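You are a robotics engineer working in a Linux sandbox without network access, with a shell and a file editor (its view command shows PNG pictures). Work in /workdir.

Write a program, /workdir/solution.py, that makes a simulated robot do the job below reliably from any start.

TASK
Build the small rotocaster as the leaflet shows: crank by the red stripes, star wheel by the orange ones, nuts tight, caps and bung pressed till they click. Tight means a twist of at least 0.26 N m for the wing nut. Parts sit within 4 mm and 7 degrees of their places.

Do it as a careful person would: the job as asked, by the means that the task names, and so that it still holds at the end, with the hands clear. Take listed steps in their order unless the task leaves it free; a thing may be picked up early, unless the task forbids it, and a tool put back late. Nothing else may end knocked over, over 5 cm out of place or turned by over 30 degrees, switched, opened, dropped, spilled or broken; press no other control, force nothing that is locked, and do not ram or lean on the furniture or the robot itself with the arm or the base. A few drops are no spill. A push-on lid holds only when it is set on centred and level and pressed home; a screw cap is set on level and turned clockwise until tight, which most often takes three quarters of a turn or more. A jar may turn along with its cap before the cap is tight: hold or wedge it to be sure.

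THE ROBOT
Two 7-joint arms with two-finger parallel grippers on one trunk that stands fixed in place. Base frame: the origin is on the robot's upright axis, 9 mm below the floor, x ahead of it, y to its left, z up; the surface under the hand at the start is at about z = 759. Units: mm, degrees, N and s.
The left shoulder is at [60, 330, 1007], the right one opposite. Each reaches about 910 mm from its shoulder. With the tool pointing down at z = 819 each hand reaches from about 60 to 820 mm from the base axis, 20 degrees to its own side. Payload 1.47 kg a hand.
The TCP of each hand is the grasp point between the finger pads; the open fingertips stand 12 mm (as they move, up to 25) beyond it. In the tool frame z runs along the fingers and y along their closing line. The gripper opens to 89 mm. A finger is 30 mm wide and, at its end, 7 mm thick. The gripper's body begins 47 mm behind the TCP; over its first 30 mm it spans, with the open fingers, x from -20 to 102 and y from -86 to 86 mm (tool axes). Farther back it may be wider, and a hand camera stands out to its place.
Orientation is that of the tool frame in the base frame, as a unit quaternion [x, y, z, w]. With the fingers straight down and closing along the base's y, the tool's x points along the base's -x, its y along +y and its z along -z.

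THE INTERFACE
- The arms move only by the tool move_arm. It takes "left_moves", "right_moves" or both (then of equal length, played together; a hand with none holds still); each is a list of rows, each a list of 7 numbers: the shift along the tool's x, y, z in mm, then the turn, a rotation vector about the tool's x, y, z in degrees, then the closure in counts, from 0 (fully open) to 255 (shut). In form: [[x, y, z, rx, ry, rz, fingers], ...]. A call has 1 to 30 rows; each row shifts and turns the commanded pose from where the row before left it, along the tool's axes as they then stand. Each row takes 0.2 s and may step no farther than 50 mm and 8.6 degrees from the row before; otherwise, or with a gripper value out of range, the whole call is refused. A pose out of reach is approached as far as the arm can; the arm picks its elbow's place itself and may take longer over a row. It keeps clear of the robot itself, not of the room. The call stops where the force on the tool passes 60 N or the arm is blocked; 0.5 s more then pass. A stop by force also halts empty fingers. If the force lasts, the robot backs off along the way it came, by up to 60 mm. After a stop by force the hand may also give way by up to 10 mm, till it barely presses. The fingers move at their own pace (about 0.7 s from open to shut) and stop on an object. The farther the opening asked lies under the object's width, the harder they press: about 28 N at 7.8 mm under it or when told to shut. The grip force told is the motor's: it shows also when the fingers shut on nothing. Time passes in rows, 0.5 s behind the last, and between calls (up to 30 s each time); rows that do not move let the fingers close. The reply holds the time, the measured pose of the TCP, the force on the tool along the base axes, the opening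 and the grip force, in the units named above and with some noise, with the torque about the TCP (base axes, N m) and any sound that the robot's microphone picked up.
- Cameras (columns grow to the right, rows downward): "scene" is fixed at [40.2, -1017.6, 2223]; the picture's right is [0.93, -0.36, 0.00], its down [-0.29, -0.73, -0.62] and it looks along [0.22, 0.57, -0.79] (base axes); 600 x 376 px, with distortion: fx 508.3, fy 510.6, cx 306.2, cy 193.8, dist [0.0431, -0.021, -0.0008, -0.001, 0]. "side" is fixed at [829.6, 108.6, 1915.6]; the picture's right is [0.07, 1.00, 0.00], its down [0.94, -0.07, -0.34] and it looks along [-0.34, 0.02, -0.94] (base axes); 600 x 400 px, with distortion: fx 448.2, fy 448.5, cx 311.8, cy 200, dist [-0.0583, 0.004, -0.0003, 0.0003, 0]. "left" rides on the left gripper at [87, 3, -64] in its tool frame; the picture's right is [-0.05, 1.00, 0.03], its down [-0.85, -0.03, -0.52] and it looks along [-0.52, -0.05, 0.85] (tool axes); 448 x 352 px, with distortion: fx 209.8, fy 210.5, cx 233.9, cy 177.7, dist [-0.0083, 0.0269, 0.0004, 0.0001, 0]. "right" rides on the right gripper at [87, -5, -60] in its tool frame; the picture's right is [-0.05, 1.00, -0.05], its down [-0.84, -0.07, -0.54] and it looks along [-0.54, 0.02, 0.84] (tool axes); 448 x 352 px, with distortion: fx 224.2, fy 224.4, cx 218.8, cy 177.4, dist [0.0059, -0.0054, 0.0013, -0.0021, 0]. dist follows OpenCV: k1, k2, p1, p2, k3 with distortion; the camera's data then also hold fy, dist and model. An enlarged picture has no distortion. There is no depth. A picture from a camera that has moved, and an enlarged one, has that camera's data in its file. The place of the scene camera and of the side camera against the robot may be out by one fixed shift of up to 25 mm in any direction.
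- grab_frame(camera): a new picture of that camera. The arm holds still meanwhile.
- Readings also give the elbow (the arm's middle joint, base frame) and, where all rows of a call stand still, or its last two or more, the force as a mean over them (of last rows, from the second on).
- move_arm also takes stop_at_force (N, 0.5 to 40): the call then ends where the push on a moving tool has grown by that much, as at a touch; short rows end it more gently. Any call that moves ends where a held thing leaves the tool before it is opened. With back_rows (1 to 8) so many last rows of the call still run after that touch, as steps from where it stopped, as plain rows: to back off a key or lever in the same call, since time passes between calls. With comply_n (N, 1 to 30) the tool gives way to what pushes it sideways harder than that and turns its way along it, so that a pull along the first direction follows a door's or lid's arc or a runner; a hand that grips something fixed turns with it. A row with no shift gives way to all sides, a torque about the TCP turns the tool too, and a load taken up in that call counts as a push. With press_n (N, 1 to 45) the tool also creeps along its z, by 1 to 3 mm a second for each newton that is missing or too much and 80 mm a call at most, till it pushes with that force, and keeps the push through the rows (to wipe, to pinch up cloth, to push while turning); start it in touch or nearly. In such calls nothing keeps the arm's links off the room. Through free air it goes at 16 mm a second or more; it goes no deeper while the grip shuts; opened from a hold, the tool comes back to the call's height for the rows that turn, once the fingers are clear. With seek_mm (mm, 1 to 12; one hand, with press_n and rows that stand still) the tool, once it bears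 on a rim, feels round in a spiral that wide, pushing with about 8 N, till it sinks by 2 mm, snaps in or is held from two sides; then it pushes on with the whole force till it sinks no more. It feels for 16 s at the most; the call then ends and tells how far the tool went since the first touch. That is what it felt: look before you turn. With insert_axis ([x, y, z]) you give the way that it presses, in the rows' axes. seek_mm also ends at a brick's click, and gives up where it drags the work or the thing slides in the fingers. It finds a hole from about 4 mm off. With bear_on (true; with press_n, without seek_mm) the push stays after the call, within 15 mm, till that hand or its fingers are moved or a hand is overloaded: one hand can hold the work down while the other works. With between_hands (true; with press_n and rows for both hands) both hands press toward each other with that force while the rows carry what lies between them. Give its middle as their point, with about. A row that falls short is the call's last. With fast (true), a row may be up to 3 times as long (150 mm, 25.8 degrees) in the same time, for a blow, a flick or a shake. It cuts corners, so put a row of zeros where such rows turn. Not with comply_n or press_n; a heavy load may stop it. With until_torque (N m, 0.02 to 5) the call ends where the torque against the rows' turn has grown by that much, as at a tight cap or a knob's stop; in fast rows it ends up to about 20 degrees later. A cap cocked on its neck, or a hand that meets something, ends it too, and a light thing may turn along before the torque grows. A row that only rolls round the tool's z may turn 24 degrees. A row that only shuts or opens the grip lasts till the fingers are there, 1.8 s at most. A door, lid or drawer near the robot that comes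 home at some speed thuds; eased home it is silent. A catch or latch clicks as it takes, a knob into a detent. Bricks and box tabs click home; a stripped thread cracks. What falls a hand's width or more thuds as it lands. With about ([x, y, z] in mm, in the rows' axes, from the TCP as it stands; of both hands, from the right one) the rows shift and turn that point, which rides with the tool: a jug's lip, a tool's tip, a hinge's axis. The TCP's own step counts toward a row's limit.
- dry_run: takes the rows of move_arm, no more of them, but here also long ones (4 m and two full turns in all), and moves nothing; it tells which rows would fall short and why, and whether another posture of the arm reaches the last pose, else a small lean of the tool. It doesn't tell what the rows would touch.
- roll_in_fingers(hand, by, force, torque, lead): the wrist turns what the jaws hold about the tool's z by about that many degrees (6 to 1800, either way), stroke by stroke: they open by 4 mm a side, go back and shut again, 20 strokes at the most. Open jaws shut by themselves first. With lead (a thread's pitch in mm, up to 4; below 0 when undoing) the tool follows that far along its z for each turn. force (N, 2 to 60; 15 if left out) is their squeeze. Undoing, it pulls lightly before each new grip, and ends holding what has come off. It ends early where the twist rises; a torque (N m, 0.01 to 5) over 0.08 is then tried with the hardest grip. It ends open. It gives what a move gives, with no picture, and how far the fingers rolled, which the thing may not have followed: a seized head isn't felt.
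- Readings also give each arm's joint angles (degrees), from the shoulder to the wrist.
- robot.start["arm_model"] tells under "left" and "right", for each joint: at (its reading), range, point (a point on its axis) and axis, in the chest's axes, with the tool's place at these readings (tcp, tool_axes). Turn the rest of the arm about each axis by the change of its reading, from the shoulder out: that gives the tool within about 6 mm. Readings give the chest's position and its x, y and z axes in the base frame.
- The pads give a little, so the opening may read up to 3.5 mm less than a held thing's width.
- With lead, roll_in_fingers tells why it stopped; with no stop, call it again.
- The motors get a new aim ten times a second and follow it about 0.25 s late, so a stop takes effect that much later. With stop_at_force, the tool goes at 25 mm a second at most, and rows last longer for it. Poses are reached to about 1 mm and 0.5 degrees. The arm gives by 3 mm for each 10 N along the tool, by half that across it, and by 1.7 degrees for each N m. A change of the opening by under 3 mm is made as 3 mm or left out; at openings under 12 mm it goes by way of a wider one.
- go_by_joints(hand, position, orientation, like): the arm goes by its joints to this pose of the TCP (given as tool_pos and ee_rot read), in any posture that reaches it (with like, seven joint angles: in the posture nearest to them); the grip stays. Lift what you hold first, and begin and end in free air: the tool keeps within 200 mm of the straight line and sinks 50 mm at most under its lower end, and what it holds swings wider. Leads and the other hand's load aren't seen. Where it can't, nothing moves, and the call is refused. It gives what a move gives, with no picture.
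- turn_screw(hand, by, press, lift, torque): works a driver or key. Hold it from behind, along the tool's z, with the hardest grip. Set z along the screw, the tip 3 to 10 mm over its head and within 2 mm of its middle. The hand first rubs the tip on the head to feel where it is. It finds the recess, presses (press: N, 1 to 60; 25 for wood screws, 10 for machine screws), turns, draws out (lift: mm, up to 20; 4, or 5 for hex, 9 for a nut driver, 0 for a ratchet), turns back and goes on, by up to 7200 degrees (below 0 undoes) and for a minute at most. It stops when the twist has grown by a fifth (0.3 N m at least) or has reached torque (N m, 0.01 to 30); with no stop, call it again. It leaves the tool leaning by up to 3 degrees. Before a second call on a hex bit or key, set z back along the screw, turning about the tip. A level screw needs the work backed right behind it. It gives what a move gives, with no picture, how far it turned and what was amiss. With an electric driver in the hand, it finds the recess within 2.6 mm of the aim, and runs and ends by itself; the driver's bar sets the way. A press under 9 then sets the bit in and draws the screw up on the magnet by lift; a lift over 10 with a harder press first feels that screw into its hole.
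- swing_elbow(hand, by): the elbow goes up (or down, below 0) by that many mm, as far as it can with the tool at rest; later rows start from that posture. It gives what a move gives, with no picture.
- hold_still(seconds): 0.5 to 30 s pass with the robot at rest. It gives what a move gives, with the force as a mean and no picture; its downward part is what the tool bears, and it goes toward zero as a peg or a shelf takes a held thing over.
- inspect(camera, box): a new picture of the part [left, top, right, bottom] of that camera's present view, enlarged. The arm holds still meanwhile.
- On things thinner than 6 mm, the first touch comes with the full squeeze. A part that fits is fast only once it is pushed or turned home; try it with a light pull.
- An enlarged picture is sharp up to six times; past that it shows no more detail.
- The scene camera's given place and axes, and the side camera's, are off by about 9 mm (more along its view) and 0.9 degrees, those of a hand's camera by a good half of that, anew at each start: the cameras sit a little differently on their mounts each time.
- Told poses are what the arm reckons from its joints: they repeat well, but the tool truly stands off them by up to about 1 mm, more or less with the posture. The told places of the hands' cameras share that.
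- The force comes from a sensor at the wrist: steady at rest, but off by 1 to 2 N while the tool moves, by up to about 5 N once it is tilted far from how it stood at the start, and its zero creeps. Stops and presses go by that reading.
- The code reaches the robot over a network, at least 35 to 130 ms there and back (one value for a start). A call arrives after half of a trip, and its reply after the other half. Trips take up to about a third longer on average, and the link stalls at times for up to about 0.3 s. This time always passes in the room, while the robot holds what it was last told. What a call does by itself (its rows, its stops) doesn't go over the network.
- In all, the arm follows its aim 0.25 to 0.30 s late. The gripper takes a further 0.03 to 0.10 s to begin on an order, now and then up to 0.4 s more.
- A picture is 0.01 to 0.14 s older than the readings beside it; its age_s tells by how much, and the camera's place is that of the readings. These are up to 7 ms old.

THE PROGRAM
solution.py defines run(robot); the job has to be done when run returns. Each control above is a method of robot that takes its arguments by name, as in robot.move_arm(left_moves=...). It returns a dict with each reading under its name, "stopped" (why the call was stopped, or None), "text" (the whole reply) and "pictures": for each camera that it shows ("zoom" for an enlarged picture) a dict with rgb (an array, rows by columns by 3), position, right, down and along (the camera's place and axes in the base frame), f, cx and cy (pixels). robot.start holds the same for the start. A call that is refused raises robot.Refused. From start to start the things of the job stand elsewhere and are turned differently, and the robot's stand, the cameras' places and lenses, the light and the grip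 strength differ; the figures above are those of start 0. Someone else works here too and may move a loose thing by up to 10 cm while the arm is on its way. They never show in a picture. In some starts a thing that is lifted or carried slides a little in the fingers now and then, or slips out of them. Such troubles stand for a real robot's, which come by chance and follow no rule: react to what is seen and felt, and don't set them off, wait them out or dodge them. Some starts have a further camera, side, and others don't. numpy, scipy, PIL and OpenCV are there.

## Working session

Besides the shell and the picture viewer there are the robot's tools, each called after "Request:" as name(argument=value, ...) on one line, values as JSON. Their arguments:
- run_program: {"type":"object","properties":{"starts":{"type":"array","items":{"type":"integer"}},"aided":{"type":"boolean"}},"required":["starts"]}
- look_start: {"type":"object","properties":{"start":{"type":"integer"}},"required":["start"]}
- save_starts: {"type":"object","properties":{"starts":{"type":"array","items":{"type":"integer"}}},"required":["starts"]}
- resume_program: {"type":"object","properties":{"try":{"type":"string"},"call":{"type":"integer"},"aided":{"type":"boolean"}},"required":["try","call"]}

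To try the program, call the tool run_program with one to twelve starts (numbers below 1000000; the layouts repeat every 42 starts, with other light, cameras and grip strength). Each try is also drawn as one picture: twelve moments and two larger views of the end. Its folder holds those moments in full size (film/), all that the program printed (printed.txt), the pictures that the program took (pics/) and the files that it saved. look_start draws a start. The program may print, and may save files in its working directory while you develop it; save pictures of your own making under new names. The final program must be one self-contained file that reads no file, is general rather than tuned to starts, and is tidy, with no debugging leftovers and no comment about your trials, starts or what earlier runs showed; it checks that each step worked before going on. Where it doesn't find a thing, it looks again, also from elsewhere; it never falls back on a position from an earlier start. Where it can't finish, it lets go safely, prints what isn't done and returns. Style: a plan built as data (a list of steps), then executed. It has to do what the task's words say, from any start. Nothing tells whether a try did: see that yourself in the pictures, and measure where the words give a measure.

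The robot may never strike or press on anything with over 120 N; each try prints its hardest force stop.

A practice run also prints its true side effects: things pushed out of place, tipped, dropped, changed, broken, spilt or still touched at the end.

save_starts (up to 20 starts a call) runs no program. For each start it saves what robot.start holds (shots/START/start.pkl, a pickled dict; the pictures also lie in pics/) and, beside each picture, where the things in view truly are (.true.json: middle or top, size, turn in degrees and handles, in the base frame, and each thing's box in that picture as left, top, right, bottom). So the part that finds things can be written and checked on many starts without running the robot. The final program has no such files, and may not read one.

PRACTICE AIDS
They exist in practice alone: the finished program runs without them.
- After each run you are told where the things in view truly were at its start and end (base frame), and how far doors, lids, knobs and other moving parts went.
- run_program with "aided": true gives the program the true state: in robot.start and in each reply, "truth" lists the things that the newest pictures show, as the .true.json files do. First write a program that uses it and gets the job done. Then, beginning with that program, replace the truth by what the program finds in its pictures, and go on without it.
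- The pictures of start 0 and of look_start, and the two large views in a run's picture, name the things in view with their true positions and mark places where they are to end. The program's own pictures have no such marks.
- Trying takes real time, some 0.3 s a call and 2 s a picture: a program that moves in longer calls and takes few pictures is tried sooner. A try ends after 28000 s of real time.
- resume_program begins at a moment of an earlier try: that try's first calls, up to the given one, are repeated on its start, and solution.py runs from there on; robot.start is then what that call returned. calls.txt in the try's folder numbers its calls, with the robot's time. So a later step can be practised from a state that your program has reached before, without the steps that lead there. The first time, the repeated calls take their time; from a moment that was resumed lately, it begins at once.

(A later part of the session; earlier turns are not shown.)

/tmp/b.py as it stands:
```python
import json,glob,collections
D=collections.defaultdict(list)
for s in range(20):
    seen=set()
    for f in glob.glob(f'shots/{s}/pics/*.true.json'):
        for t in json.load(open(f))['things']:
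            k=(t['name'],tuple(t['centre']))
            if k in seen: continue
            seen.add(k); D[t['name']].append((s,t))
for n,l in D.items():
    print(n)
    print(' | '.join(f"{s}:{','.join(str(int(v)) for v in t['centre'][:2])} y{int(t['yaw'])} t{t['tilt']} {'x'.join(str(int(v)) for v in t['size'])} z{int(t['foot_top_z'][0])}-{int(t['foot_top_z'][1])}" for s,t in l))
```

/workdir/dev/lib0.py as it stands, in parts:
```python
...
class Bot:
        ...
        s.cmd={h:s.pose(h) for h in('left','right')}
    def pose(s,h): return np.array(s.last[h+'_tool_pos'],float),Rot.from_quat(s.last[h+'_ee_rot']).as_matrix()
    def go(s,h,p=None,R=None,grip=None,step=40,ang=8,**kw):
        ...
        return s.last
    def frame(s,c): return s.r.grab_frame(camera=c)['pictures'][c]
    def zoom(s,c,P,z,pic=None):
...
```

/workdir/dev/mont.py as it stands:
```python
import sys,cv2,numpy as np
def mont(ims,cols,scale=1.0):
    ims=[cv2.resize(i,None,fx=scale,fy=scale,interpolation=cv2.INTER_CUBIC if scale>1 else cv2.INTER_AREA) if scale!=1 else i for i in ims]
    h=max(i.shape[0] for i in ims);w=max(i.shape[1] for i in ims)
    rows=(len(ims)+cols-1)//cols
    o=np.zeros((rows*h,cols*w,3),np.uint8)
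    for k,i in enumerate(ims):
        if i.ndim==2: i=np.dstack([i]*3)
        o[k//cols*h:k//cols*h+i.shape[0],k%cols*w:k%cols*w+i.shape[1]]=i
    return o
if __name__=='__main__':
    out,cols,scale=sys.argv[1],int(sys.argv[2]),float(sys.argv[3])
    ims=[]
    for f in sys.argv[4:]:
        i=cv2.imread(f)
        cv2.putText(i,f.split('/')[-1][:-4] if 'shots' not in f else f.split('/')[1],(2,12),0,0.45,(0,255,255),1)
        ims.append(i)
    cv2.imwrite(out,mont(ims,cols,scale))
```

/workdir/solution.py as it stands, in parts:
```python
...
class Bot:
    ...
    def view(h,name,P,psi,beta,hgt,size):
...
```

View /tmp/m.png

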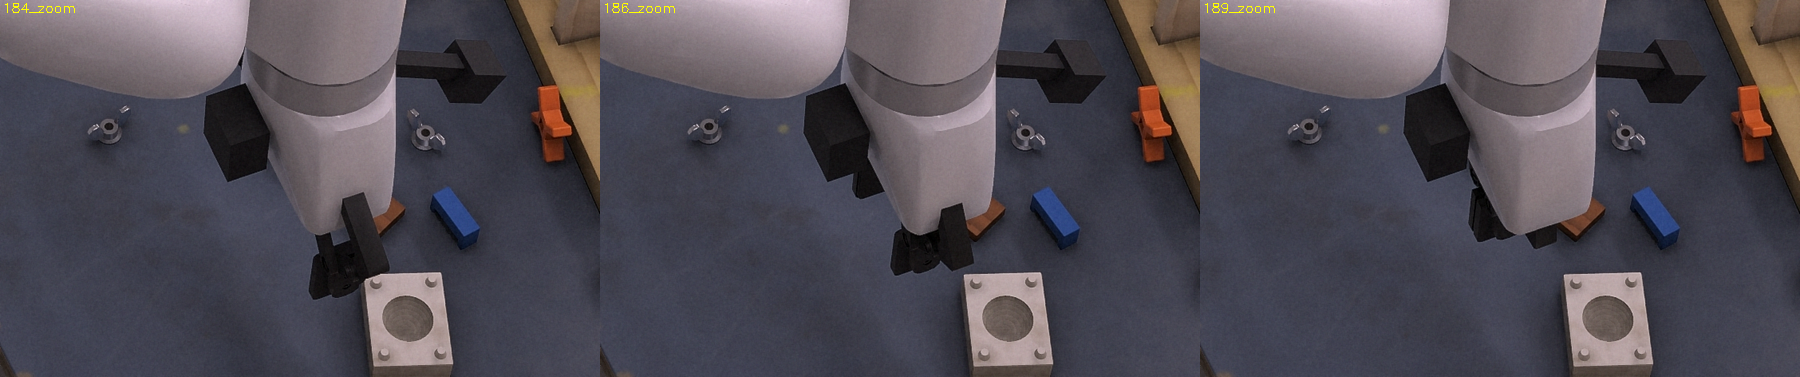

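```bash
cd /workdir && mkdir -p src && cat > src/a_geometry.py <<'E'
import itertools

import cv2
import numpy as np
from scipy.spatial import ConvexHull, cKDTree
from scipy.spatial.transform import Rotation

# ---------------------------------------------------------------------------
# Poses and solids (mm and degrees throughout)
# ---------------------------------------------------------------------------

X, Y, Z = np.eye(3)


def unit(v):
    v = np.asarray(v, float)
    return v / np.maximum(np.linalg.norm(v, axis=-1, keepdims=True), 1e-12)


def turn(rotvec):
    """Rotation matrix of a rotation vector given in degrees."""
    return cv2.Rodrigues(np.radians(np.asarray(rotvec, float)))[0]


def rotvec(R):
    return Rotation.from_matrix(R[:3, :3]).as_rotvec(degrees=True)


def angle(a, b):
    return np.degrees(np.arccos(np.clip(unit(a) @ unit(b), -1, 1)))


def heading(v):
    return np.degrees(np.arctan2(v[1], v[0]))


def wrap(degrees):
    return (degrees + 180) % 360 - 180


def pose(p=(0, 0, 0), R=np.eye(3)):
    T = np.eye(4)
    T[:3, :3], T[:3, 3] = R, p
    return T


def inverse(T):
    return pose(-T[:3, 3] @ T[:3, :3], T[:3, :3].T)


def carry(T, points):
    """Points of frame T in the frame that T is given in."""
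    return np.asarray(points) @ T[:3, :3].T + T[:3, 3]


def shifted(T, v):
    return pose(T[:3, 3] + v, T[:3, :3])


def nudged(T, twist):
    """T after a shift and a turn about its own origin, both along the outer axes."""
    return pose(T[:3, 3] + twist[:3], turn(twist[3:]) @ T[:3, :3])


def twist_between(A, B):
    return np.r_[B[:3, 3] - A[:3, 3], rotvec(B[:3, :3] @ A[:3, :3].T)]


class Solid:
    """A convex body between two matching outlines, less its convex holes."""

    def __init__(self, first, second, colour=None, holes=(), smooth=False):
        self.first, self.second = np.array(first, float), np.array(second, float)
        self.colour, self.holes, self.smooth = colour, holes, smooth
        a, b = self.first, self.second
        self.vertices = np.vstack([a, b])
        self.middle = self.vertices.mean(0)
        self.radius = np.linalg.norm(self.vertices - self.middle, axis=1).max()
        end = np.cross(a[1] - a[0], a[2] - a[1])
        normals = unit(np.vstack([np.cross(np.roll(a, -1, 0) - a, b - a), end, end]))
        anchors = np.vstack([a, a[0], b[0]])
        self.normals = normals * np.sign(((anchors - self.middle) * normals).sum(1))[:, None]
        self.offsets = (self.normals * anchors).sum(1)

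    def scaled(self, k):
        return Solid(self.first * k, self.second * k, self.colour,
                     [hole.scaled(k) for hole in self.holes], self.smooth)

    def edges(self):
        """Yields (start, end, normal of one face, normal of the other, is rounded off)."""
        a, b, n = self.first, self.second, len(self.first)
        for i in range(n):
            yield a[i], a[(i + 1) % n], self.normals[i], self.normals[n], False
            yield b[i], b[(i + 1) % n], self.normals[i], self.normals[n + 1], False
            yield a[i], b[i], self.normals[i], self.normals[(i - 1) % n], self.smooth
        for hole in self.holes:
            for start, end, wall, mouth, _ in list(hole.edges()):
                if abs(self.outside((start + end) / 2)) < 1e-3:
                    yield start, end, -wall, mouth, False

    def faces(self):
        a, b = self.first, self.second
        return list(np.stack([a, np.roll(a, -1, 0), np.roll(b, -1, 0), b], 1)) + [a, b]

    def outside(self, points):
        """About how far the points lie outside the body; holes count as filled."""
        return (points @ self.normals.T - self.offsets).max(-1)

    def contains(self, points):
        inside = self.outside(points) < 0
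        for hole in self.holes:
            inside &= hole.outside(points) > 0
        return inside

    def crossing(self, points, rays):
        """Where points + t * rays enter and leave the body."""
        speed = rays @ self.normals.T
        speed[np.abs(speed) < 1e-9] = 1e-9
        t = (self.offsets - points @ self.normals.T) / speed
        return np.where(speed < 0, t, -np.inf).max(1), np.where(speed > 0, t, np.inf).min(1)

    def hides(self, points, eye):
        """Which points can't be seen from the eye because of this body."""
        rays = eye - points
        length = np.linalg.norm(rays, axis=1)
        rays = rays / length[:, None]
        hidden = np.linalg.norm(np.cross(self.middle - points, rays), axis=1) < self.radius
        if hidden.any():
            points, rays = points[hidden], rays[hidden]
            enter, leave = self.crossing(points, rays)
            enter, leave = np.maximum(enter, 0), np.minimum(leave, length[hidden])
            through = leave - enter
            for hole in self.holes:
                a, b = hole.crossing(points, rays)
                through -= np.maximum(np.minimum(b, leave) - np.maximum(a, enter), 0)
            hidden[hidden] = through > 0.1
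        return hidden


def prism(axis, outline, span, colour=None, holes=(), far_outline=None, smooth=False):
    """An outline in the two other coordinates, swept along "x", "y" or "z"."""
    far_outline = outline if far_outline is None else far_outline
    ends = [np.insert(np.array(o, float), "xyz".index(axis), at, axis=1)
            for o, at in zip((outline, far_outline), span)]
    return Solid(*ends, colour, holes, smooth)


def rectangle(u, v):
    u, v = [(-w / 2, w / 2) if np.isscalar(w) else w for w in (u, v)]
    return [(u[0], v[0]), (u[1], v[0]), (u[1], v[1]), (u[0], v[1])]


def box(x, y, z, colour=None, holes=()):
    """Each extent is a (from, to) pair or a size centred on zero."""
    return prism("z", rectangle(x, y), (-z / 2, z / 2) if np.isscalar(z) else z, colour, holes)


def rod(axis, diameter, span, colour=None, at=(0, 0), holes=(), far_diameter=None):
    a = np.linspace(0, 2 * np.pi, 20, endpoint=False)
    circle = np.c_[np.cos(a), np.sin(a)] * 0.503
    return prism(axis, circle * diameter + at, span, colour, holes,
                 circle * (far_diameter or diameter) + at, smooth=True)


def mirrored(axis, *solids):
    flip = 1 - 2 * np.eye(3)["xyz".index(axis)]
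    return list(solids) + [solid.scaled(flip) for solid in solids]


class Shape:
    """A thing made of solids, with points spread along its edges and over its faces."""

    def __init__(self, solids, scale=1.0):
        self.solids = [solid.scaled(scale) for solid in solids]
        self.vertices = np.vstack([solid.vertices for solid in self.solids])
        self.middle = (self.vertices.min(0) + self.vertices.max(0)) / 2
        self.radius = np.linalg.norm(self.vertices - self.middle, axis=1).max()
        self._sample_edges(np.clip(self.radius / 22, 1.0, 4.0))
        self._sample_faces(np.clip(self.radius / 12, 2.5, 6.0))

    def contains(self, points):
        return np.any([solid.contains(points) for solid in self.solids], axis=0)

    def hides(self, points, eye):
        return np.any([solid.hides(points, eye) for solid in self.solids], axis=0)

    def _sample_edges(self, spacing):
        edges = [edge + (solid.colour,) for solid in self.solids for edge in solid.edges()]
        start, end, one, other, smooth, colour = map(np.array, zip(*edges))
        counts = np.ceil(np.linalg.norm(end - start, axis=1) / spacing - 0.25).astype(int)
        index = np.repeat(np.arange(len(edges)), counts)
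        share = np.concatenate([(np.arange(n) + 0.5) / max(n, 1) for n in counts])
        points = start[index] + share[:, None] * (end - start)[index]
        one, other = one[index], other[index]
        across = unit(one - other) * 0.08
        free = ~(self.contains(points + across) | self.contains(points - across))
        index = index[free]
        self.index, self.share = index, share[free]
        self.points, self.tangents = points[free], unit(end - start)[index]
        self.sides = np.stack([one[free], other[free]], 1)
        self.smooth, self.colours = smooth[index], colour[index]

    def _sample_faces(self, spacing):
        points = []
        for solid in self.solids:
            for face in solid.faces():
                for a, b in zip(face[1:-1], face[2:]):
                    n = int(np.linalg.norm([a - face[0], b - face[0], a - b], axis=1).max() / spacing) + 2
                    u, v = np.meshgrid(np.linspace(0, 1, n), np.linspace(0, 1, n))
                    u, v = u[u + v < 1.001, None], v[u + v < 1.001, None]
                    points.append(face[0] + u * (a - face[0]) + v * (b - face[0]))
        points = np.vstack(points)
        keep = np.unique(np.round(points / spacing) @ [1, 1e3, 1e6], return_index=True)[1]
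        self.skin = np.vstack([self.vertices, self.points[::2], points[keep]])
E
cat > src/c_vision.py <<'E'
# ---------------------------------------------------------------------------
# Pictures, and fitting shapes to their edges
# ---------------------------------------------------------------------------


class View:
    """A picture without distortion; its camera sits at `mount` on something at `carrier`."""

    def __init__(self, picture, carrier=np.eye(4), mount=None):
        self.K = np.array([[picture["f"], 0, picture["cx"] - 0.5],
                           [0, picture.get("fy", picture["f"]), picture["cy"] - 0.5], [0, 0, 1]])
        self.rgb = np.asarray(picture["rgb"]).astype(np.float32)
        if "dist" in picture:
            self.rgb = cv2.undistort(self.rgb, self.K, np.array(picture["dist"], float))
        self.size = np.array(self.rgb.shape[1::-1])
        self.carrier = carrier
        self.mount = inverse(carrier) @ camera_pose(picture) if mount is None else mount
        self.tones = cv2.GaussianBlur(np.sqrt(self.rgb + 8) * 20, (0, 0), 0.8)

    @property
    def pose(self):
        return self.carrier @ self.mount

    @property
    def eye(self):
        return self.pose[:3, 3]

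    def project(self, points, camera=None):
        p = carry(inverse(self.pose if camera is None else camera), points) @ self.K.T
        return p[..., :2] / np.maximum(p[..., 2:], 1.0)

    def shows(self, pixels, margin=0):
        return ((pixels >= margin) & (pixels <= self.size - 1 - margin)).all(-1)

    def rays(self, pixels):
        pixels = np.asarray(pixels, float)
        flat = (pixels - self.K[:2, 2]) / np.diag(self.K)[:2]
        return np.concatenate([flat, np.ones_like(flat[..., :1])], -1) @ self.pose[:3, :3].T

    def on_level(self, pixels, z):
        rays = self.rays(pixels)
        return self.eye + rays * (z - self.eye[2]) / np.minimum(rays[..., 2:], -1e-3)

    def pixel_size(self, point):
        return (point - self.eye) @ self.pose[:3, 2] / self.K[0, 0]


def camera_pose(picture):
    axes = np.array([picture["right"], picture["down"], picture["along"]], float).T
    return pose(picture["position"], Rotation.from_matrix(axes).as_matrix())


def sample(image, pixels):
    pixels = np.asarray(pixels, np.float32)
    flat = pixels.reshape(len(pixels), -1, 2)
    values = cv2.remap(image, flat, None, cv2.INTER_LINEAR, borderMode=cv2.BORDER_REPLICATE)
    return values.reshape(pixels.shape[:-1] + image.shape[2:])


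def unhidden(points, eye, screens):
    """Which points are in plain sight past the (shape, pose) pairs in screens."""
    free = np.ones(len(points), bool)
    for shape, T in screens:
        off_line = np.cross(carry(T, shape.middle) - eye, unit(points - eye))
        near = free & (np.linalg.norm(off_line, axis=1) < shape.radius)
        if near.any():
            back = np.linalg.inv(T)
            free[near] = ~shape.hides(carry(back, points[near]), carry(back, eye))
    return free


def visible_edges(view, shape, T, screens=()):
    """Edge points that the view should show: indices, pixels, outward normals, is on the outline."""
    eye = carry(np.linalg.inv(T), view.eye)
    facing = np.einsum("nkj,nj->nk", shape.sides, unit(eye - shape.points))
    outline = (facing.max(1) > 0) & (facing.min(1) <= 0)
    points = carry(T, shape.points)
    pixels = view.project(points)
    crease = ~shape.smooth & (facing.min(1) > 0.12)
    index = np.flatnonzero((outline | crease) & view.shows(pixels, 3))
    lifted = carry(T, shape.points[index] + 0.05 * shape.sides[index].sum(1))
    index = index[unhidden(lifted, view.eye, [(shape, T), *screens])]
    pixels = pixels[index]
    along = unit(view.project(carry(T, shape.points[index] + 0.1 * shape.tangents[index])) - pixels)
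    normals = along[:, ::-1] * [1, -1]
    front = shape.sides[index, facing[index].argmax(1)]
    inward = np.cross(front, shape.tangents[index])
    inward *= -np.sign((inward * shape.sides[index].sum(1)).sum(1))[:, None]
    inside = view.project(carry(T, shape.points[index] + 0.1 * inward)) - pixels
    normals *= np.where((normals * inside).sum(1) > 0, -1, 1)[:, None]
    return index, pixels, normals, outline[index]


def find_edges(view, pixels, normals, reach):
    """For each pixel, how far along its normal the likeliest edge lies, and that edge's contrast."""
    steps = np.arange(-int(reach) - 2, int(reach) + 3)
    along = normals[:, None, None, ::-1] * [1, -1] * np.array([-2.5, -1, 1, 2.5])[:, None, None]
    strips = sample(view.tones, pixels[:, None, None] + along + normals[:, None, None] * steps[:, None])
    slopes = strips[:, :, 2:] - strips[:, :, :-2]
    halves = (slopes[:, :2].mean(1) * slopes[:, 2:].mean(1)).sum(-1)
    contrast = np.sqrt(np.maximum(halves, 0))
    before, here, after = contrast[:, :-2], contrast[:, 1:-1], contrast[:, 2:]
    steps = steps[2:-2]
    merit = ((here >= before) & (here > after)) * here / (here + 12) * np.exp(-(steps / reach) ** 2)
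    rows, best = np.arange(len(pixels)), merit.argmax(1)
    before, here, after = before[rows, best], here[rows, best], after[rows, best]
    fine = np.clip((after - before) / np.maximum(2 * (2 * here - before - after), 1e-6), -0.5, 0.5)
    return steps[best] + fine, here * (merit[rows, best] > 0)
E
cat > dev/build.py <<'E'
import glob,sys,os
os.chdir('/workdir')
def text(): return '\n\n'.join(open(f).read() for f in sorted(glob.glob('/workdir/src/*.py')))
if __name__=='__main__':
    t=text()
    open('dev/sol.py','w').write(t)
    for f in sys.argv[1:]: t+='\n\n'+open(f).read()
    open('solution.py','w').write(t)
E
python3 dev/build.py; cat > dev/ortho.py <<'E'
import sys; sys.path.insert(0,'/workdir/dev')
from sol import *
from mont import mont
import pickle
np.set_printoptions(precision=2,suppress=True,linewidth=200)
def ortho(v,T,s,ur,vr,ppm,grid=10):
    "T frame: plane z=0; nominal units"
    us=np.arange(ur[0]*ppm,ur[1]*ppm)/ppm; vs=np.arange(vr[1]*ppm,vr[0]*ppm,-1)/ppm
    U,V=np.meshgrid(us,vs); P=carry(T,np.dstack([U,V,0*U])*s)
    im=cv2.remap(v.rgb,v.project(P).astype(np.float32),None,cv2.INTER_LINEAR).clip(0,255)
    im=(255*(im/255)**.8).astype(np.uint8)[...,::-1].copy()
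    for u in range(int(np.ceil(ur[0]/grid))*grid,ur[1],grid):
        for w in range(int(np.ceil(vr[0]/grid))*grid,vr[1],grid):
            cv2.circle(im,(int((u-ur[0])*ppm),int((vr[1]-w)*ppm)),1,(255,255,0) if u%(5*grid) and w%(5*grid) else (0,255,0),-1)
        if u%(2*grid)==0: cv2.putText(im,str(u),(int((u-ur[0])*ppm)-8,10),0,.35,(0,255,255))
    for w in range(int(np.ceil(vr[0]/grid))*grid,vr[1],grid): cv2.putText(im,str(w),(0,int((vr[1]-w)*ppm)+3),0,.35,(0,255,255))
    return im
E
cat > /tmp/a.py <<'E'
import sys; sys.path.insert(0,'/workdir/dev')
from ortho import *
st,sh=pickle.load(open('runs/005_start0/shots.pkl','rb'))
V=[View(s['pic'],pose(s['p'],s['R'])) for s in sh]
for v in V[:32:4]: print(v.mount[:3,3],rotvec(v.mount))
cv2.imwrite('/tmp/m.png',ortho(V[5],pose([487,142,776],turn(Z*-163)),.932,(-185,185),(-120,120),4))
E
python3 /tmp/a.py
```

```text
[ 86.84   2.87 -65.8 ] [-22.75 -26.73  90.26]
[ 87.12   2.42 -65.52] [-22.84 -26.72  90.26]
[ 86.84   2.85 -65.09] [-22.81 -26.8   90.18]
[ 86.84   2.7  -65.52] [-22.79 -26.88  90.2 ]
[ 87.07   3.08 -65.46] [-22.75 -26.72  90.2 ]
[ 86.98   2.17 -65.16] [-22.92 -26.74  90.1 ]
[ 85.9    1.81 -65.2 ] [-22.86 -26.7   90.11]
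[ 87.14   2.71 -65.36] [-22.81 -26.75  90.28]
```

View /tmp/m.png

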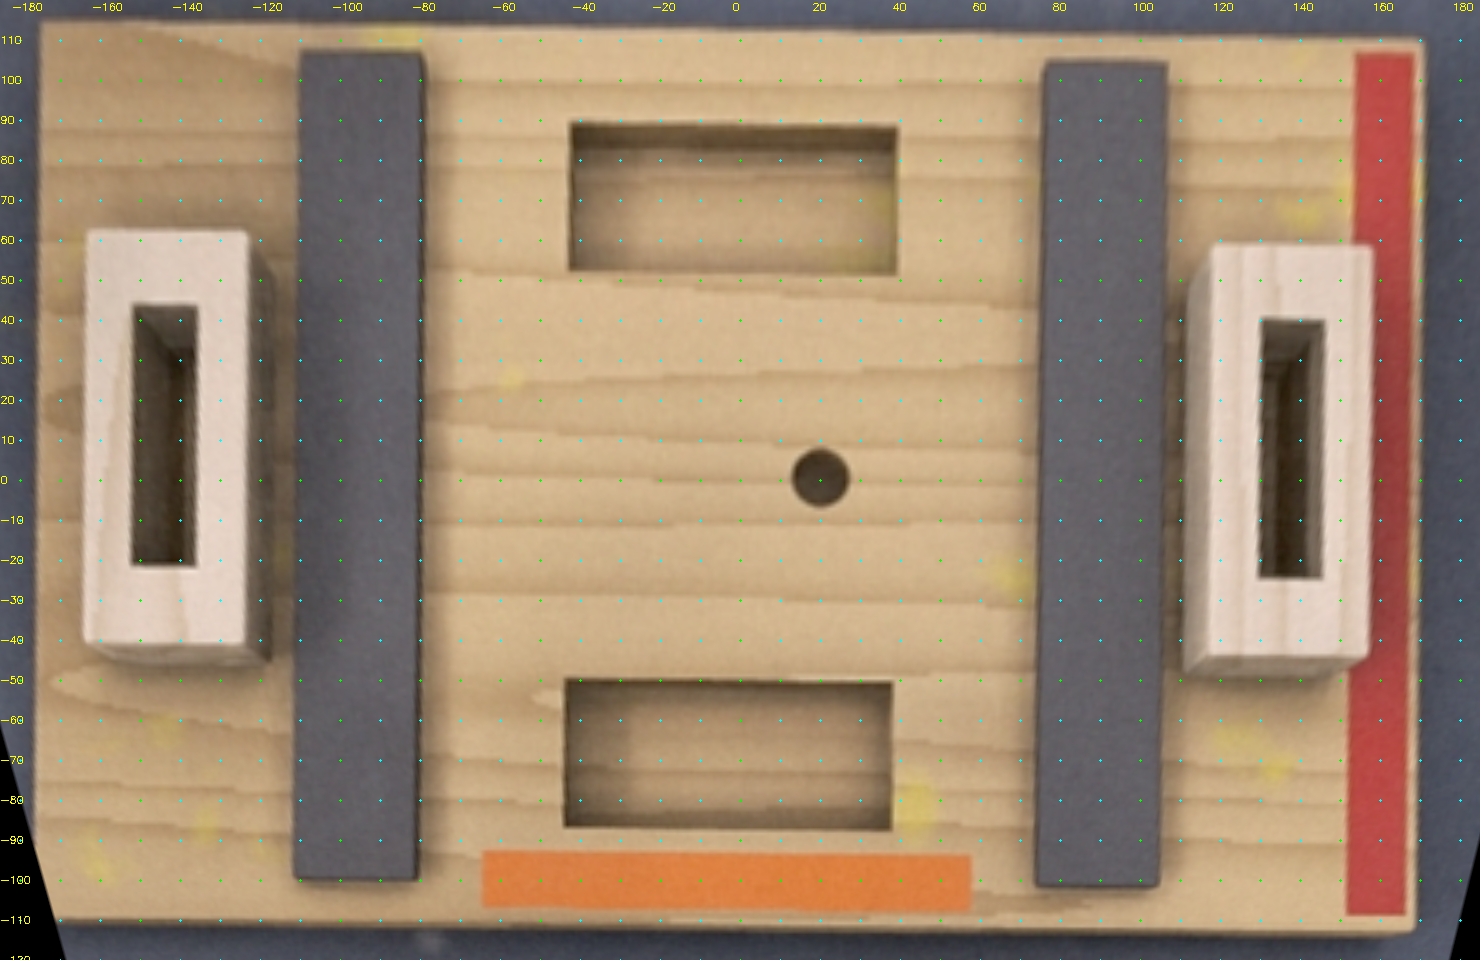

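```bash
cd /workdir && cat > dev/dimfit.py <<'E'
import sys; sys.path.insert(0,'/workdir/dev')
from ortho import *
from types import SimpleNamespace as NS
def load(run):
    st,sh=pickle.load(open(f'/workdir/runs/{run}/shots.pkl','rb'))
    told={h:inverse(pose(st[h+'_tool_pos'],Rotation.from_quat(st[h+'_ee_rot']).as_matrix()))@camera_pose(st['pictures'][h]) for h in('left','right')}
    V=[]
    for s in sh:
        v=View(s['pic'],camera_pose(s['pic'])@inverse(told[s['hand']]),told[s['hand']]); v.hand=s['hand']; v.name=s['name']; V.append(v)
    return V,told
def ends(solids):
    e=[x[:2] for s in solids for x in s.edges()]
    return np.array(e)
def dimfit(model,d,free,V,T,s,posefree=(0,1,5),mounts=False,sfree=False,reaches=(12,8,6,4,3,3,2,2),viewfree=0,screens=lambda v:(),sig=3,pp=False):
    d=dict(d); free=free.split() if isinstance(free,str) else free; d0=dict(d)
    hands=sorted({v.hand for v in V}) if mounts else []
    c0=[v.carrier.copy() for v in V]; voff=np.zeros((len(V),3))
    for reach in reaches:
        sh=Shape(model(NS(**d)),s); M=[]
        for v in V:
            i,px,n,o=visible_edges(v,sh,T,screens(v)); off,c=find_edges(v,px,n,reach); k=c>3
            M.append((i[k],(px+n*off[:,None])[k],n[k],np.minimum(c[k]/15,1)))
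        nf=len(free); N=nf+len(posefree)+1+6*len(hands)+(3*len(V) if viewfree else 0)
        E0=ends(model(NS(**d)))
        def unpack(x):
            dd=dict(d)
            for k,xx in zip(free,x): dd[k]+=xx
            tw=np.zeros(6); tw[list(posefree)]=x[nf:nf+len(posefree)]; o=nf+len(posefree)
            return dd,nudged(T,tw),s*(1+x[o]*.01*sfree),{h:x[o+1+6*j:o+7+6*j] for j,h in enumerate(hands)},(x[-3*len(V):].reshape(-1,3) if viewfree else 0*voff)
        def res(x):
            dd,TT,ss,mm,vo=unpack(x); E=(ends(model(NS(**dd))) if np.any(x[:nf]) else E0)[sh.index]
            P=carry(TT,ss*(E[:,0]+sh.share[:,None]*(E[:,1]-E[:,0])))
            return np.concatenate([((v.project(P[i],shifted(v.carrier,o)@nudged(v.mount,mm.get(v.hand,np.zeros(6))))-t)*n).sum(1) for v,o,(i,t,n,w) in zip(V,vo,M)])
        r=res(np.zeros(N)); J=np.array([(res(np.eye(N)[j]*1e-4)-r)/1e-4 for j in range(N)]).T
        w0=np.concatenate([m[3] for m in M]); x=np.zeros(N)
        pri=np.full(N,1e-3); pri[:nf]=1/sig**2; x0=np.zeros(N); x0[:nf]=[d0[k]-d[k] for k in free]
        if viewfree: pri[-3*len(V):]=4/viewfree**2; x0[-3*len(V):]=-voff.ravel()
        for it in range(8):
            w=w0/(1+((r+J@x)/max(.5,reach/(2+it)))**2)**2
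            H=J.T@(J*w[:,None])+np.diag(pri); x=np.linalg.solve(H,-J.T@(w*r)+pri*x0)
        d,T,s,mm,vo=unpack(x); voff+=vo
        for v,o in zip(V,vo): v.mount=nudged(v.mount,mm.get(v.hand,np.zeros(6))); v.carrier=shifted(v.carrier,o)
    sd=np.sqrt(np.diag(np.linalg.inv(H)))
    print('med res',np.median(np.abs(r+J@x)).round(2),'n',len(r),'s',round(s,4),'T',T[:3,3],rotvec(T))
    print(', '.join(f'{k}={d[k]:.2f}'+('?' if e>.4 else '') for k,e in zip(free,sd)))
    if viewfree: print('view offs rms',voff.std(0),np.abs(voff).max())
    return d,T,s
def overlay(v,sh,T,screens=(),k=1):
    im=cv2.resize(v.rgb.clip(0,255).astype(np.uint8)[...,::-1],None,fx=k,fy=k,interpolation=cv2.INTER_CUBIC)
    i,px,n,o=visible_edges(v,sh,T,screens)
    for p,oo in zip((px+.5)*k-.5,o): im[int(round(p[1])),int(round(p[0]))]=(0,255,0) if oo else (255,255,0)
    return im[::-1,::-1].copy()
E
cat > dev/fit_board.py <<'E'
from dimfit import *
V,told=load('005_start0')
def board(d):
    return [box(d.L,d.W,(0,d.H),'wood',holes=mirrored('y',box(d.pl,(d.py-d.pw/2,d.py+d.pw/2),(d.pz,d.H)))+[rod('z',d.hd,(4,d.H),at=(d.hx,d.hy))]),
     *mirrored('x',box((d.bx-d.bw/2,d.bx+d.bw/2),d.bl,(d.H,d.bz),'slate'),box((d.sx-d.sw/2,d.sx+d.sw/2),d.sl,(d.H,d.sz),'pale',holes=[box((d.sx-d.tw/2,d.sx+d.tw/2),d.tl,(d.H,d.sz))])),
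     box((d.r0,d.r1),d.rl,(d.H,d.H+.2),'red'),box(d.ol,(d.o0,d.o1),(d.H,d.H+.2),'orange')]
d=dict(L=340,W=220,H=18,pl=81,pw=37,py=68,pz=8,hd=14.6,hx=22,hy=0,bx=90,bw=30,bl=200,bz=23,sx=130,sw=38,sl=96,sz=43,tw=15.6,tl=60.6,r0=152,r1=166,rl=212,ol=120,o0=-106,o1=-92)
B=[v for v in V if v.name=='board']; BB=[v for v in V if v.name[:5]=='board']
T=pose([487,142,759],turn(Z*-163))
d,T,s=dimfit(board,d,'',B,T,.932,(0,1,2,5),True,True,(12,12,8,8,5))
def spread():
    m={v.hand:v.mount for v in B}
    for v in V: v.mount=m[v.hand]
    for h in m: print(h,twist_between(told[h],m[h]))
    return m
d,T,s=dimfit(board,d,[k for k in d if k!='L'],B,T,s,(0,1,2,5),True,True,(5,4,3)); spread()
d,T,s=dimfit(board,d,[k for k in d if k!='L'],BB,T,s,(0,1,2,5),True,True,(8,5,3,2,2)); spread()
d,T,s=dimfit(board,d,[k for k in d if k!='L'],BB,T,s,(0,1,2,5),True,True,(3,2,2),viewfree=.4); m=spread()
pickle.dump(m,open('/workdir/dev/mount0.pkl','wb'))
sh=Shape(board(NS(**d)),s)
cv2.imwrite('/tmp/m.png',mont([overlay(V[i],sh,T) for i in(2,6,7,12)],4))
E
cd dev; time python3 fit_board.py
```

```text
med res 0.52 n 9642 s 0.9333 T [486.7  141.53 780.04] [  -0.    -0.  -163.2]

med res 0.24 n 9635 s 0.9341 T [486.86 141.53 789.56] [  -0.     -0.   -163.17]
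W=219.48, H=17.15, pl=80.69, pw=36.56, py=68.01, pz=8.00?, hd=13.29, hx=22.06, hy=-0.08, bx=90.00, bw=31.82, bl=201.53, bz=20.64, sx=130.20, sw=37.67, sl=95.20, sz=39.12, tw=14.60, tl=59.83, r0=152.61, r1=166.91, rl=211.47, ol=119.98, o0=-106.11, o1=-92.32
left [ -3.89   0.1  -25.16   0.5    0.29  -0.39]
right [ -2.17   4.87 -15.58   0.02   0.13   0.21]
med res 0.28 n 11440 s 0.9302 T [486.89 141.42 783.63] [  -0.     -0.   -163.08]
W=219.74, H=16.88, pl=80.78, pw=36.66, py=68.04, pz=8.00?, hd=13.45, hx=22.08, hy=-0.15, bx=90.07, bw=31.77, bl=201.76, bz=20.57, sx=130.23, sw=37.70, sl=95.23, sz=38.62, tw=14.92, tl=60.11, r0=152.53, r1=167.03, rl=211.66?, ol=120.15, o0=-106.14, o1=-92.39
left [ -3.84  -1.08 -17.16   0.38   0.17  -0.51]
right [-2.69  5.09 -8.42  0.08  0.15  0.16]
med res 0.18 n 11448 s 0.931 T [486.9  141.45 782.61] [  -0.     -0.   -163.21]
W=219.64, H=17.05, pl=80.73, pw=36.70, py=68.09, pz=8.00?, hd=13.49, hx=22.06, hy=-0.09, bx=90.00, bw=31.82, bl=201.73, bz=20.82, sx=130.19, sw=37.67, sl=95.17, sz=38.96, tw=14.93, tl=60.02, r0=152.60, r1=167.07, rl=211.73, ol=120.04, o0=-106.23, o1=-92.36
view offs rms [0.21 0.26 0.16] 0.7981325614406205
left [ -3.72  -0.47 -16.66   0.39   0.19  -0.39]
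right [-2.83  5.1  -7.96  0.04  0.2   0.26]
real	0m3.372s
user	0m5.124s
sys	0m0.267s
```

View /tmp/m.png

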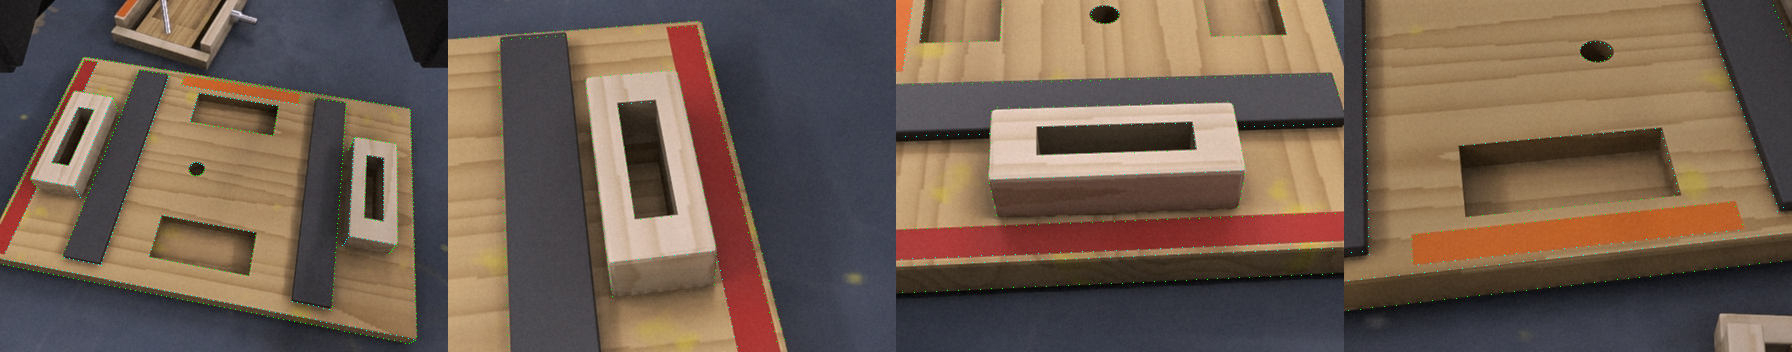

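```bash
cd /workdir/dev && cat > /tmp/a.py <<'E'
import sys; sys.path.insert(0,'/workdir/dev')
from dimfit import *
import json,glob
def lp(f):
    j=json.load(open(f[:-4]+'.json')); j['rgb']=cv2.imread(f)[...,::-1]; return j
w=View(lp(glob.glob('/workdir/runs/004_start0/pics/00[1-9]_left.png')[0]))
for f in sorted(glob.glob('/workdir/runs/004_start0/pics/*_zoom.png'))[6:26:2]:
    z=View(lp(f)); U,Vv=np.meshgrid(np.arange(448),np.arange(352))
    m=w.project(z.eye+1000*z.rays(np.dstack([U,Vv]))).astype(np.float32)
    a=cv2.remap(w.rgb.mean(2),m,None,cv2.INTER_CUBIC); b=cv2.GaussianBlur(z.rgb.mean(2),(0,0),4)
    c,M=cv2.findTransformECC(a,b,np.eye(2,3,dtype=np.float32),cv2.MOTION_TRANSLATION); print(round(c,3),M[:,2],end=' ')
E
python3 /tmp/a.py; echo
sed -i 's/H=18/H=21/; s/bz=23/bz=25/; s/(0,1,2,5)/(0,1,5)/g; s/759\]/759.3]/; s/pz=8/pz=11/' fit_board.py
for g in 0.5 1 2.2; do echo gamma $g; sed "s/^def board/for v in V: v.tones=cv2.GaussianBlur((v.rgb.clip(0,255)\/255)**$g*255*(1.5 if $g>2 else 1),(0,0),.8)\ndef board/; s/^pickle.dump.*/dimfit(board,d,'hd tw tl bw',B,T,s,reaches=(3,2));dimfit(board,d,'hd tw tl bw',[v for v in V if v.name=='boardd'],T,s,reaches=(3,2))/" fit_board.py > /tmp/b.py; PYTHONPATH=. python3 /tmp/b.py | tail -9; done
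```

```text
0.996 [-6.01  6.49] 0.997 [-5.06  4.66] 0.996 [-3.56  3.82] 0.996 [-5.76  6.02] 0.986 [-4.69  5.27] 0.989 [-3.14  4.44] 0.996 [-5.06  6.79] 0.987 [-4.36  6.1 ] 0.996 [-3.    4.26] 0.994 [-6.39  6.98] 
gamma 0.5
gamma 1
gamma 2.2Traceback (most recent call last):
  File "/tmp/b.py", line 1, in <module>
    from dimfit import *
  File "/workdir/dev/dimfit.py", line 2, in <module>
    from ortho import *
  File "/workdir/dev/ortho.py", line 2, in <module>
    from sol import *
  File "/workdir/dev/sol.py", line 3, in <module>
    import cv2
ModuleNotFoundError: No module named 'cv2'
Traceback (most recent call last):
  File "/tmp/b.py", line 1, in <module>
    from dimfit import *
  File "/workdir/dev/dimfit.py", line 2, in <module>
    from ortho import *
  File "/workdir/dev/ortho.py", line 2, in <module>
    from sol import *
  File "/workdir/dev/sol.py", line 3, in <module>
    import cv2
ModuleNotFoundError: No module named 'cv2'
Traceback (most recent call last):
  File "/tmp/b.py", line 1, in <module>
    from dimfit import *
  File "/workdir/dev/dimfit.py", line 2, in <module>
    from ortho import *
  File "/workdir/dev/ortho.py", line 2, in <module>
    from sol import *
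  File "/workdir/dev/sol.py", line 3, in <module>
    import cv2
ModuleNotFoundError: No module named 'cv2'
```

```bash
cd /workdir/dev && cat > /tmp/a.py <<'E'
import sys; sys.path.insert(0,'/workdir/dev')
from dimfit import *
import json,glob
def lp(f):
    j=json.load(open(f[:-4]+'.json')); j['rgb']=cv2.imread(f)[...,::-1]; return j
for n,k in(('scene',1),('side',2),('side',3),('side',4),('side',5),('scene',6),('left',7)):
    w=View(lp(f'/workdir/runs/002_start0/pics/000_{n}.png'))
    z=View(lp(f'/workdir/runs/002_start0/pics/00{k}_zoom.png')); U,Vv=np.meshgrid(np.arange(z.size[0]),np.arange(z.size[1]))
    m=w.project(z.eye+1000*z.rays(np.dstack([U,Vv]))).astype(np.float32)
    a=cv2.remap(w.rgb.mean(2),m,None,cv2.INTER_CUBIC); b=cv2.GaussianBlur(z.rgb.mean(2),(0,0),2)
    c,M=cv2.findTransformECC(a,b,np.eye(2,3,dtype=np.float32),cv2.MOTION_TRANSLATION); print(n,round(c,3),M[:,2],z.K[0,0]/w.K[0,0])
E
python3 /tmp/a.py; echo
for g in 0.5 1 2.2; do echo gamma $g; sed "s/^def board/for v in V: v.tones=cv2.GaussianBlur((v.rgb.clip(0,255)\/255)**$g*255*(1.5 if $g>2 else 1),(0,0),.8)\ndef board/; s/^pickle.dump.*/dimfit(board,d,'hd tw tl bw',B,T,s,reaches=(3,2));dimfit(board,d,'hd tw tl bw',[v for v in V if v.name=='boardd'],T,s,reaches=(3,2))/" fit_board.py > tmp.py; python3 tmp.py | tail -9; done
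```

```text
scene 0.991 [-0.17  0.04] 2.8131024985244935
side 0.505 [0.03 0.53] 2.566934404283802
side 0.992 [-0.08  0.22] 2.463186077643909
side 0.76 [-0.06  0.14] 2.1581883087907183
side 0.992 [0.04 0.09] 1.929941990182954
scene 0.992 [-0.14  0.09] 2.3688766476490257
left 0.721 [-0.05  0.96] 2.7998093422306956

gamma 0.5
med res 0.18 n 11444 s 0.931 T [486.86 141.45 759.3 ] [  -0.     -0.   -163.21]
W=219.66, H=17.05, pl=80.72, pw=36.69, py=68.09, pz=11.00?, hd=13.46, hx=22.05, hy=-0.09, bx=89.99, bw=31.82, bl=201.71, bz=20.85, sx=130.17, sw=37.68, sl=95.18, sz=38.98, tw=14.93, tl=60.00, r0=152.61, r1=167.05, rl=211.71, ol=120.02, o0=-106.23, o1=-92.37
view offs rms [0.21 0.27 0.17] 0.9000071988325914
left [-3.71 -0.41  6.64  0.41  0.19 -0.38]
right [-2.82  5.04 15.34  0.03  0.2   0.26]
med res 0.17 n 9543 s 0.931 T [486.86 141.46 759.3 ] [  -0.    -0.  -163.2]
hd=13.33, tw=14.90, tl=59.96, bw=31.77
med res 0.26 n 1899 s 0.931 T [486.87 141.43 759.3 ] [  -0.     -0.   -163.22]
hd=14.23, tw=14.93, tl=60.45, bw=31.83
gamma 1
med res 0.18 n 11461 s 0.9307 T [486.86 141.45 759.3 ] [  -0.     -0.   -163.21]
W=219.59, H=17.14, pl=80.86, pw=36.80, py=68.13, pz=11.00?, hd=13.72, hx=22.08, hy=-0.09, bx=90.03, bw=31.87, bl=201.90, bz=20.89, sx=130.24, sw=37.54, sl=95.15, sz=39.06, tw=15.05, tl=60.26, r0=152.60, r1=167.20, rl=211.92, ol=120.23, o0=-106.34, o1=-92.33
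view offs rms [0.21 0.27 0.16] 0.8819701719405242
left [-3.67 -0.41  6.59  0.4   0.18 -0.38]
right [-2.76  5.03 15.29  0.03  0.19  0.27]
med res 0.17 n 9557 s 0.9307 T [486.86 141.46 759.3 ] [  -0.    -0.  -163.2]
hd=13.58, tw=15.02, tl=60.19, bw=31.82
med res 0.26 n 1903 s 0.9307 T [486.87 141.43 759.3 ] [  -0.     -0.   -163.22]
hd=14.34, tw=15.05, tl=60.60, bw=31.88
gamma 2.2
med res 0.19 n 11140 s 0.9298 T [486.88 141.45 759.3 ] [  -0.     -0.   -163.21]
W=219.40, H=17.22, pl=81.20, pw=37.04, py=68.22, pz=11.00?, hd=14.27, hx=22.11, hy=-0.08, bx=90.17, bw=32.12, bl=202.45, bz=20.84, sx=130.39, sw=37.24, sl=95.14, sz=39.16, tw=15.38, tl=60.75, r0=152.60, r1=167.52, rl=212.39, ol=120.58, o0=-109.99, o1=-92.27
view offs rms [0.21 0.26 0.16] 0.8381836205279835
left [-3.65 -0.21  6.55  0.43  0.17 -0.36]
right [-2.73  5.06 15.23  0.04  0.19  0.27]
med res 0.18 n 9340 s 0.9298 T [486.88 141.45 759.3 ] [  -0.     -0.   -163.21]
hd=14.08, tw=15.33, tl=60.68, bw=32.03
med res 0.24 n 1806 s 0.9298 T [486.89 141.43 759.3 ] [  -0.     -0.   -163.21]
hd=14.58, tw=15.45, tl=60.86, bw=32.14
```

```bash
cd /workdir && python3 - <<'E'
import re
p='src/c_vision.py';t=open(p).read()
t=t.replace("self.tones = cv2.GaussianBlur(np.sqrt(self.rgb + 8) * 20, (0, 0), 0.8)","self.light = cv2.GaussianBlur((self.rgb + 10) ** 2, (0, 0), 0.7)")
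t=t.replace("sample(view.tones,","sample(view.light,")
t=t.replace("""    merit = ((here >= before) & (here > after)) * here / (here + 12) * np.exp(-(steps / reach) ** 2)
""","""    levels = ((here >= before) & (here > after)) * here / (2 * np.sqrt(strips[:, :, 2:-2].mean((1, 3))))
    merit = levels / (levels + 12) * np.exp(-(steps / reach) ** 2)
""").replace("here * (merit[rows, best] > 0)","levels[rows, best]")
open(p,'w').write(t)
E
python3 dev/build.py; cd dev; sed -i "s/box(d.L,d.W,(0,d.H)/box(d.L,d.W,(d.z0,d.H)/; s/d=dict(L=340,/d=dict(z0=3.5,L=339.4,/; s/if k!='L'/if k not in 'LH'/g" fit_board.py; python3 fit_board.py | tail -5
cat > tmp.py <<'E'
from dimfit import *
V,told=load('005_start0'); m=pickle.load(open('mount0.pkl','rb'))
for v in V: v.mount=m[v.hand]
s=.932; z=759.3
side=lambda y: pose([0,y*s,0],turn(X*90))
T=pose([709,-237,z+8*s],turn(Z*174))
a=ortho(V[38],T@side(7.5),s,(-40,40),(0,150),5); a2=ortho(V[40],pose([715,-181,z+8*s],turn(Z*174))@side(-7.5),s,(-40,40),(0,150),5)
b=ortho(V[44],pose([648,-293,779.5],turn(Z*78))@side(7),s,(-30,30),(-30,30),6,5)
c=ortho(V[48],pose([611,-45,z+16],turn(Z*119)),s,(-40,40),(-40,40),4.6,5)
e=ortho(V[41],pose([707,-255,z+26*s],turn(Z*84)),s,(-120,120),(-60,60),3)
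f=ortho(V[15],pose([340,314,z+13],turn(Z*6)),s,(-110,110),(-60,60),3.2)
cv2.imwrite('/tmp/m.png',np.hstack([mont([a,a2],2),cv2.resize(mont([b,c],1),(375,750)),cv2.resize(mont([e,f],1),(703,750))]))
E
python3 tmp.py
```

```text
med res 0.18 n 11405 s 0.9317 T [486.87 141.46 759.3 ] [  -0.     -0.   -163.21]
z0=3.75, W=219.10, pl=81.00, pw=36.93, py=68.10, pz=11.00?, hd=14.11, hx=22.07, hy=-0.07, bx=89.96, bw=31.89, bl=201.96, bz=24.69, sx=130.14, sw=37.22, sl=95.00, sz=42.87, tw=15.30, tl=60.55, r0=152.33, r1=167.19, rl=212.00, ol=120.29, o0=-106.25, o1=-92.15
view offs rms [0.21 0.27 0.16] 0.8353613847673196
left [-3.54 -0.32  2.99  0.42  0.16 -0.37]
right [-2.69  5.04 11.68  0.03  0.18  0.27]
```

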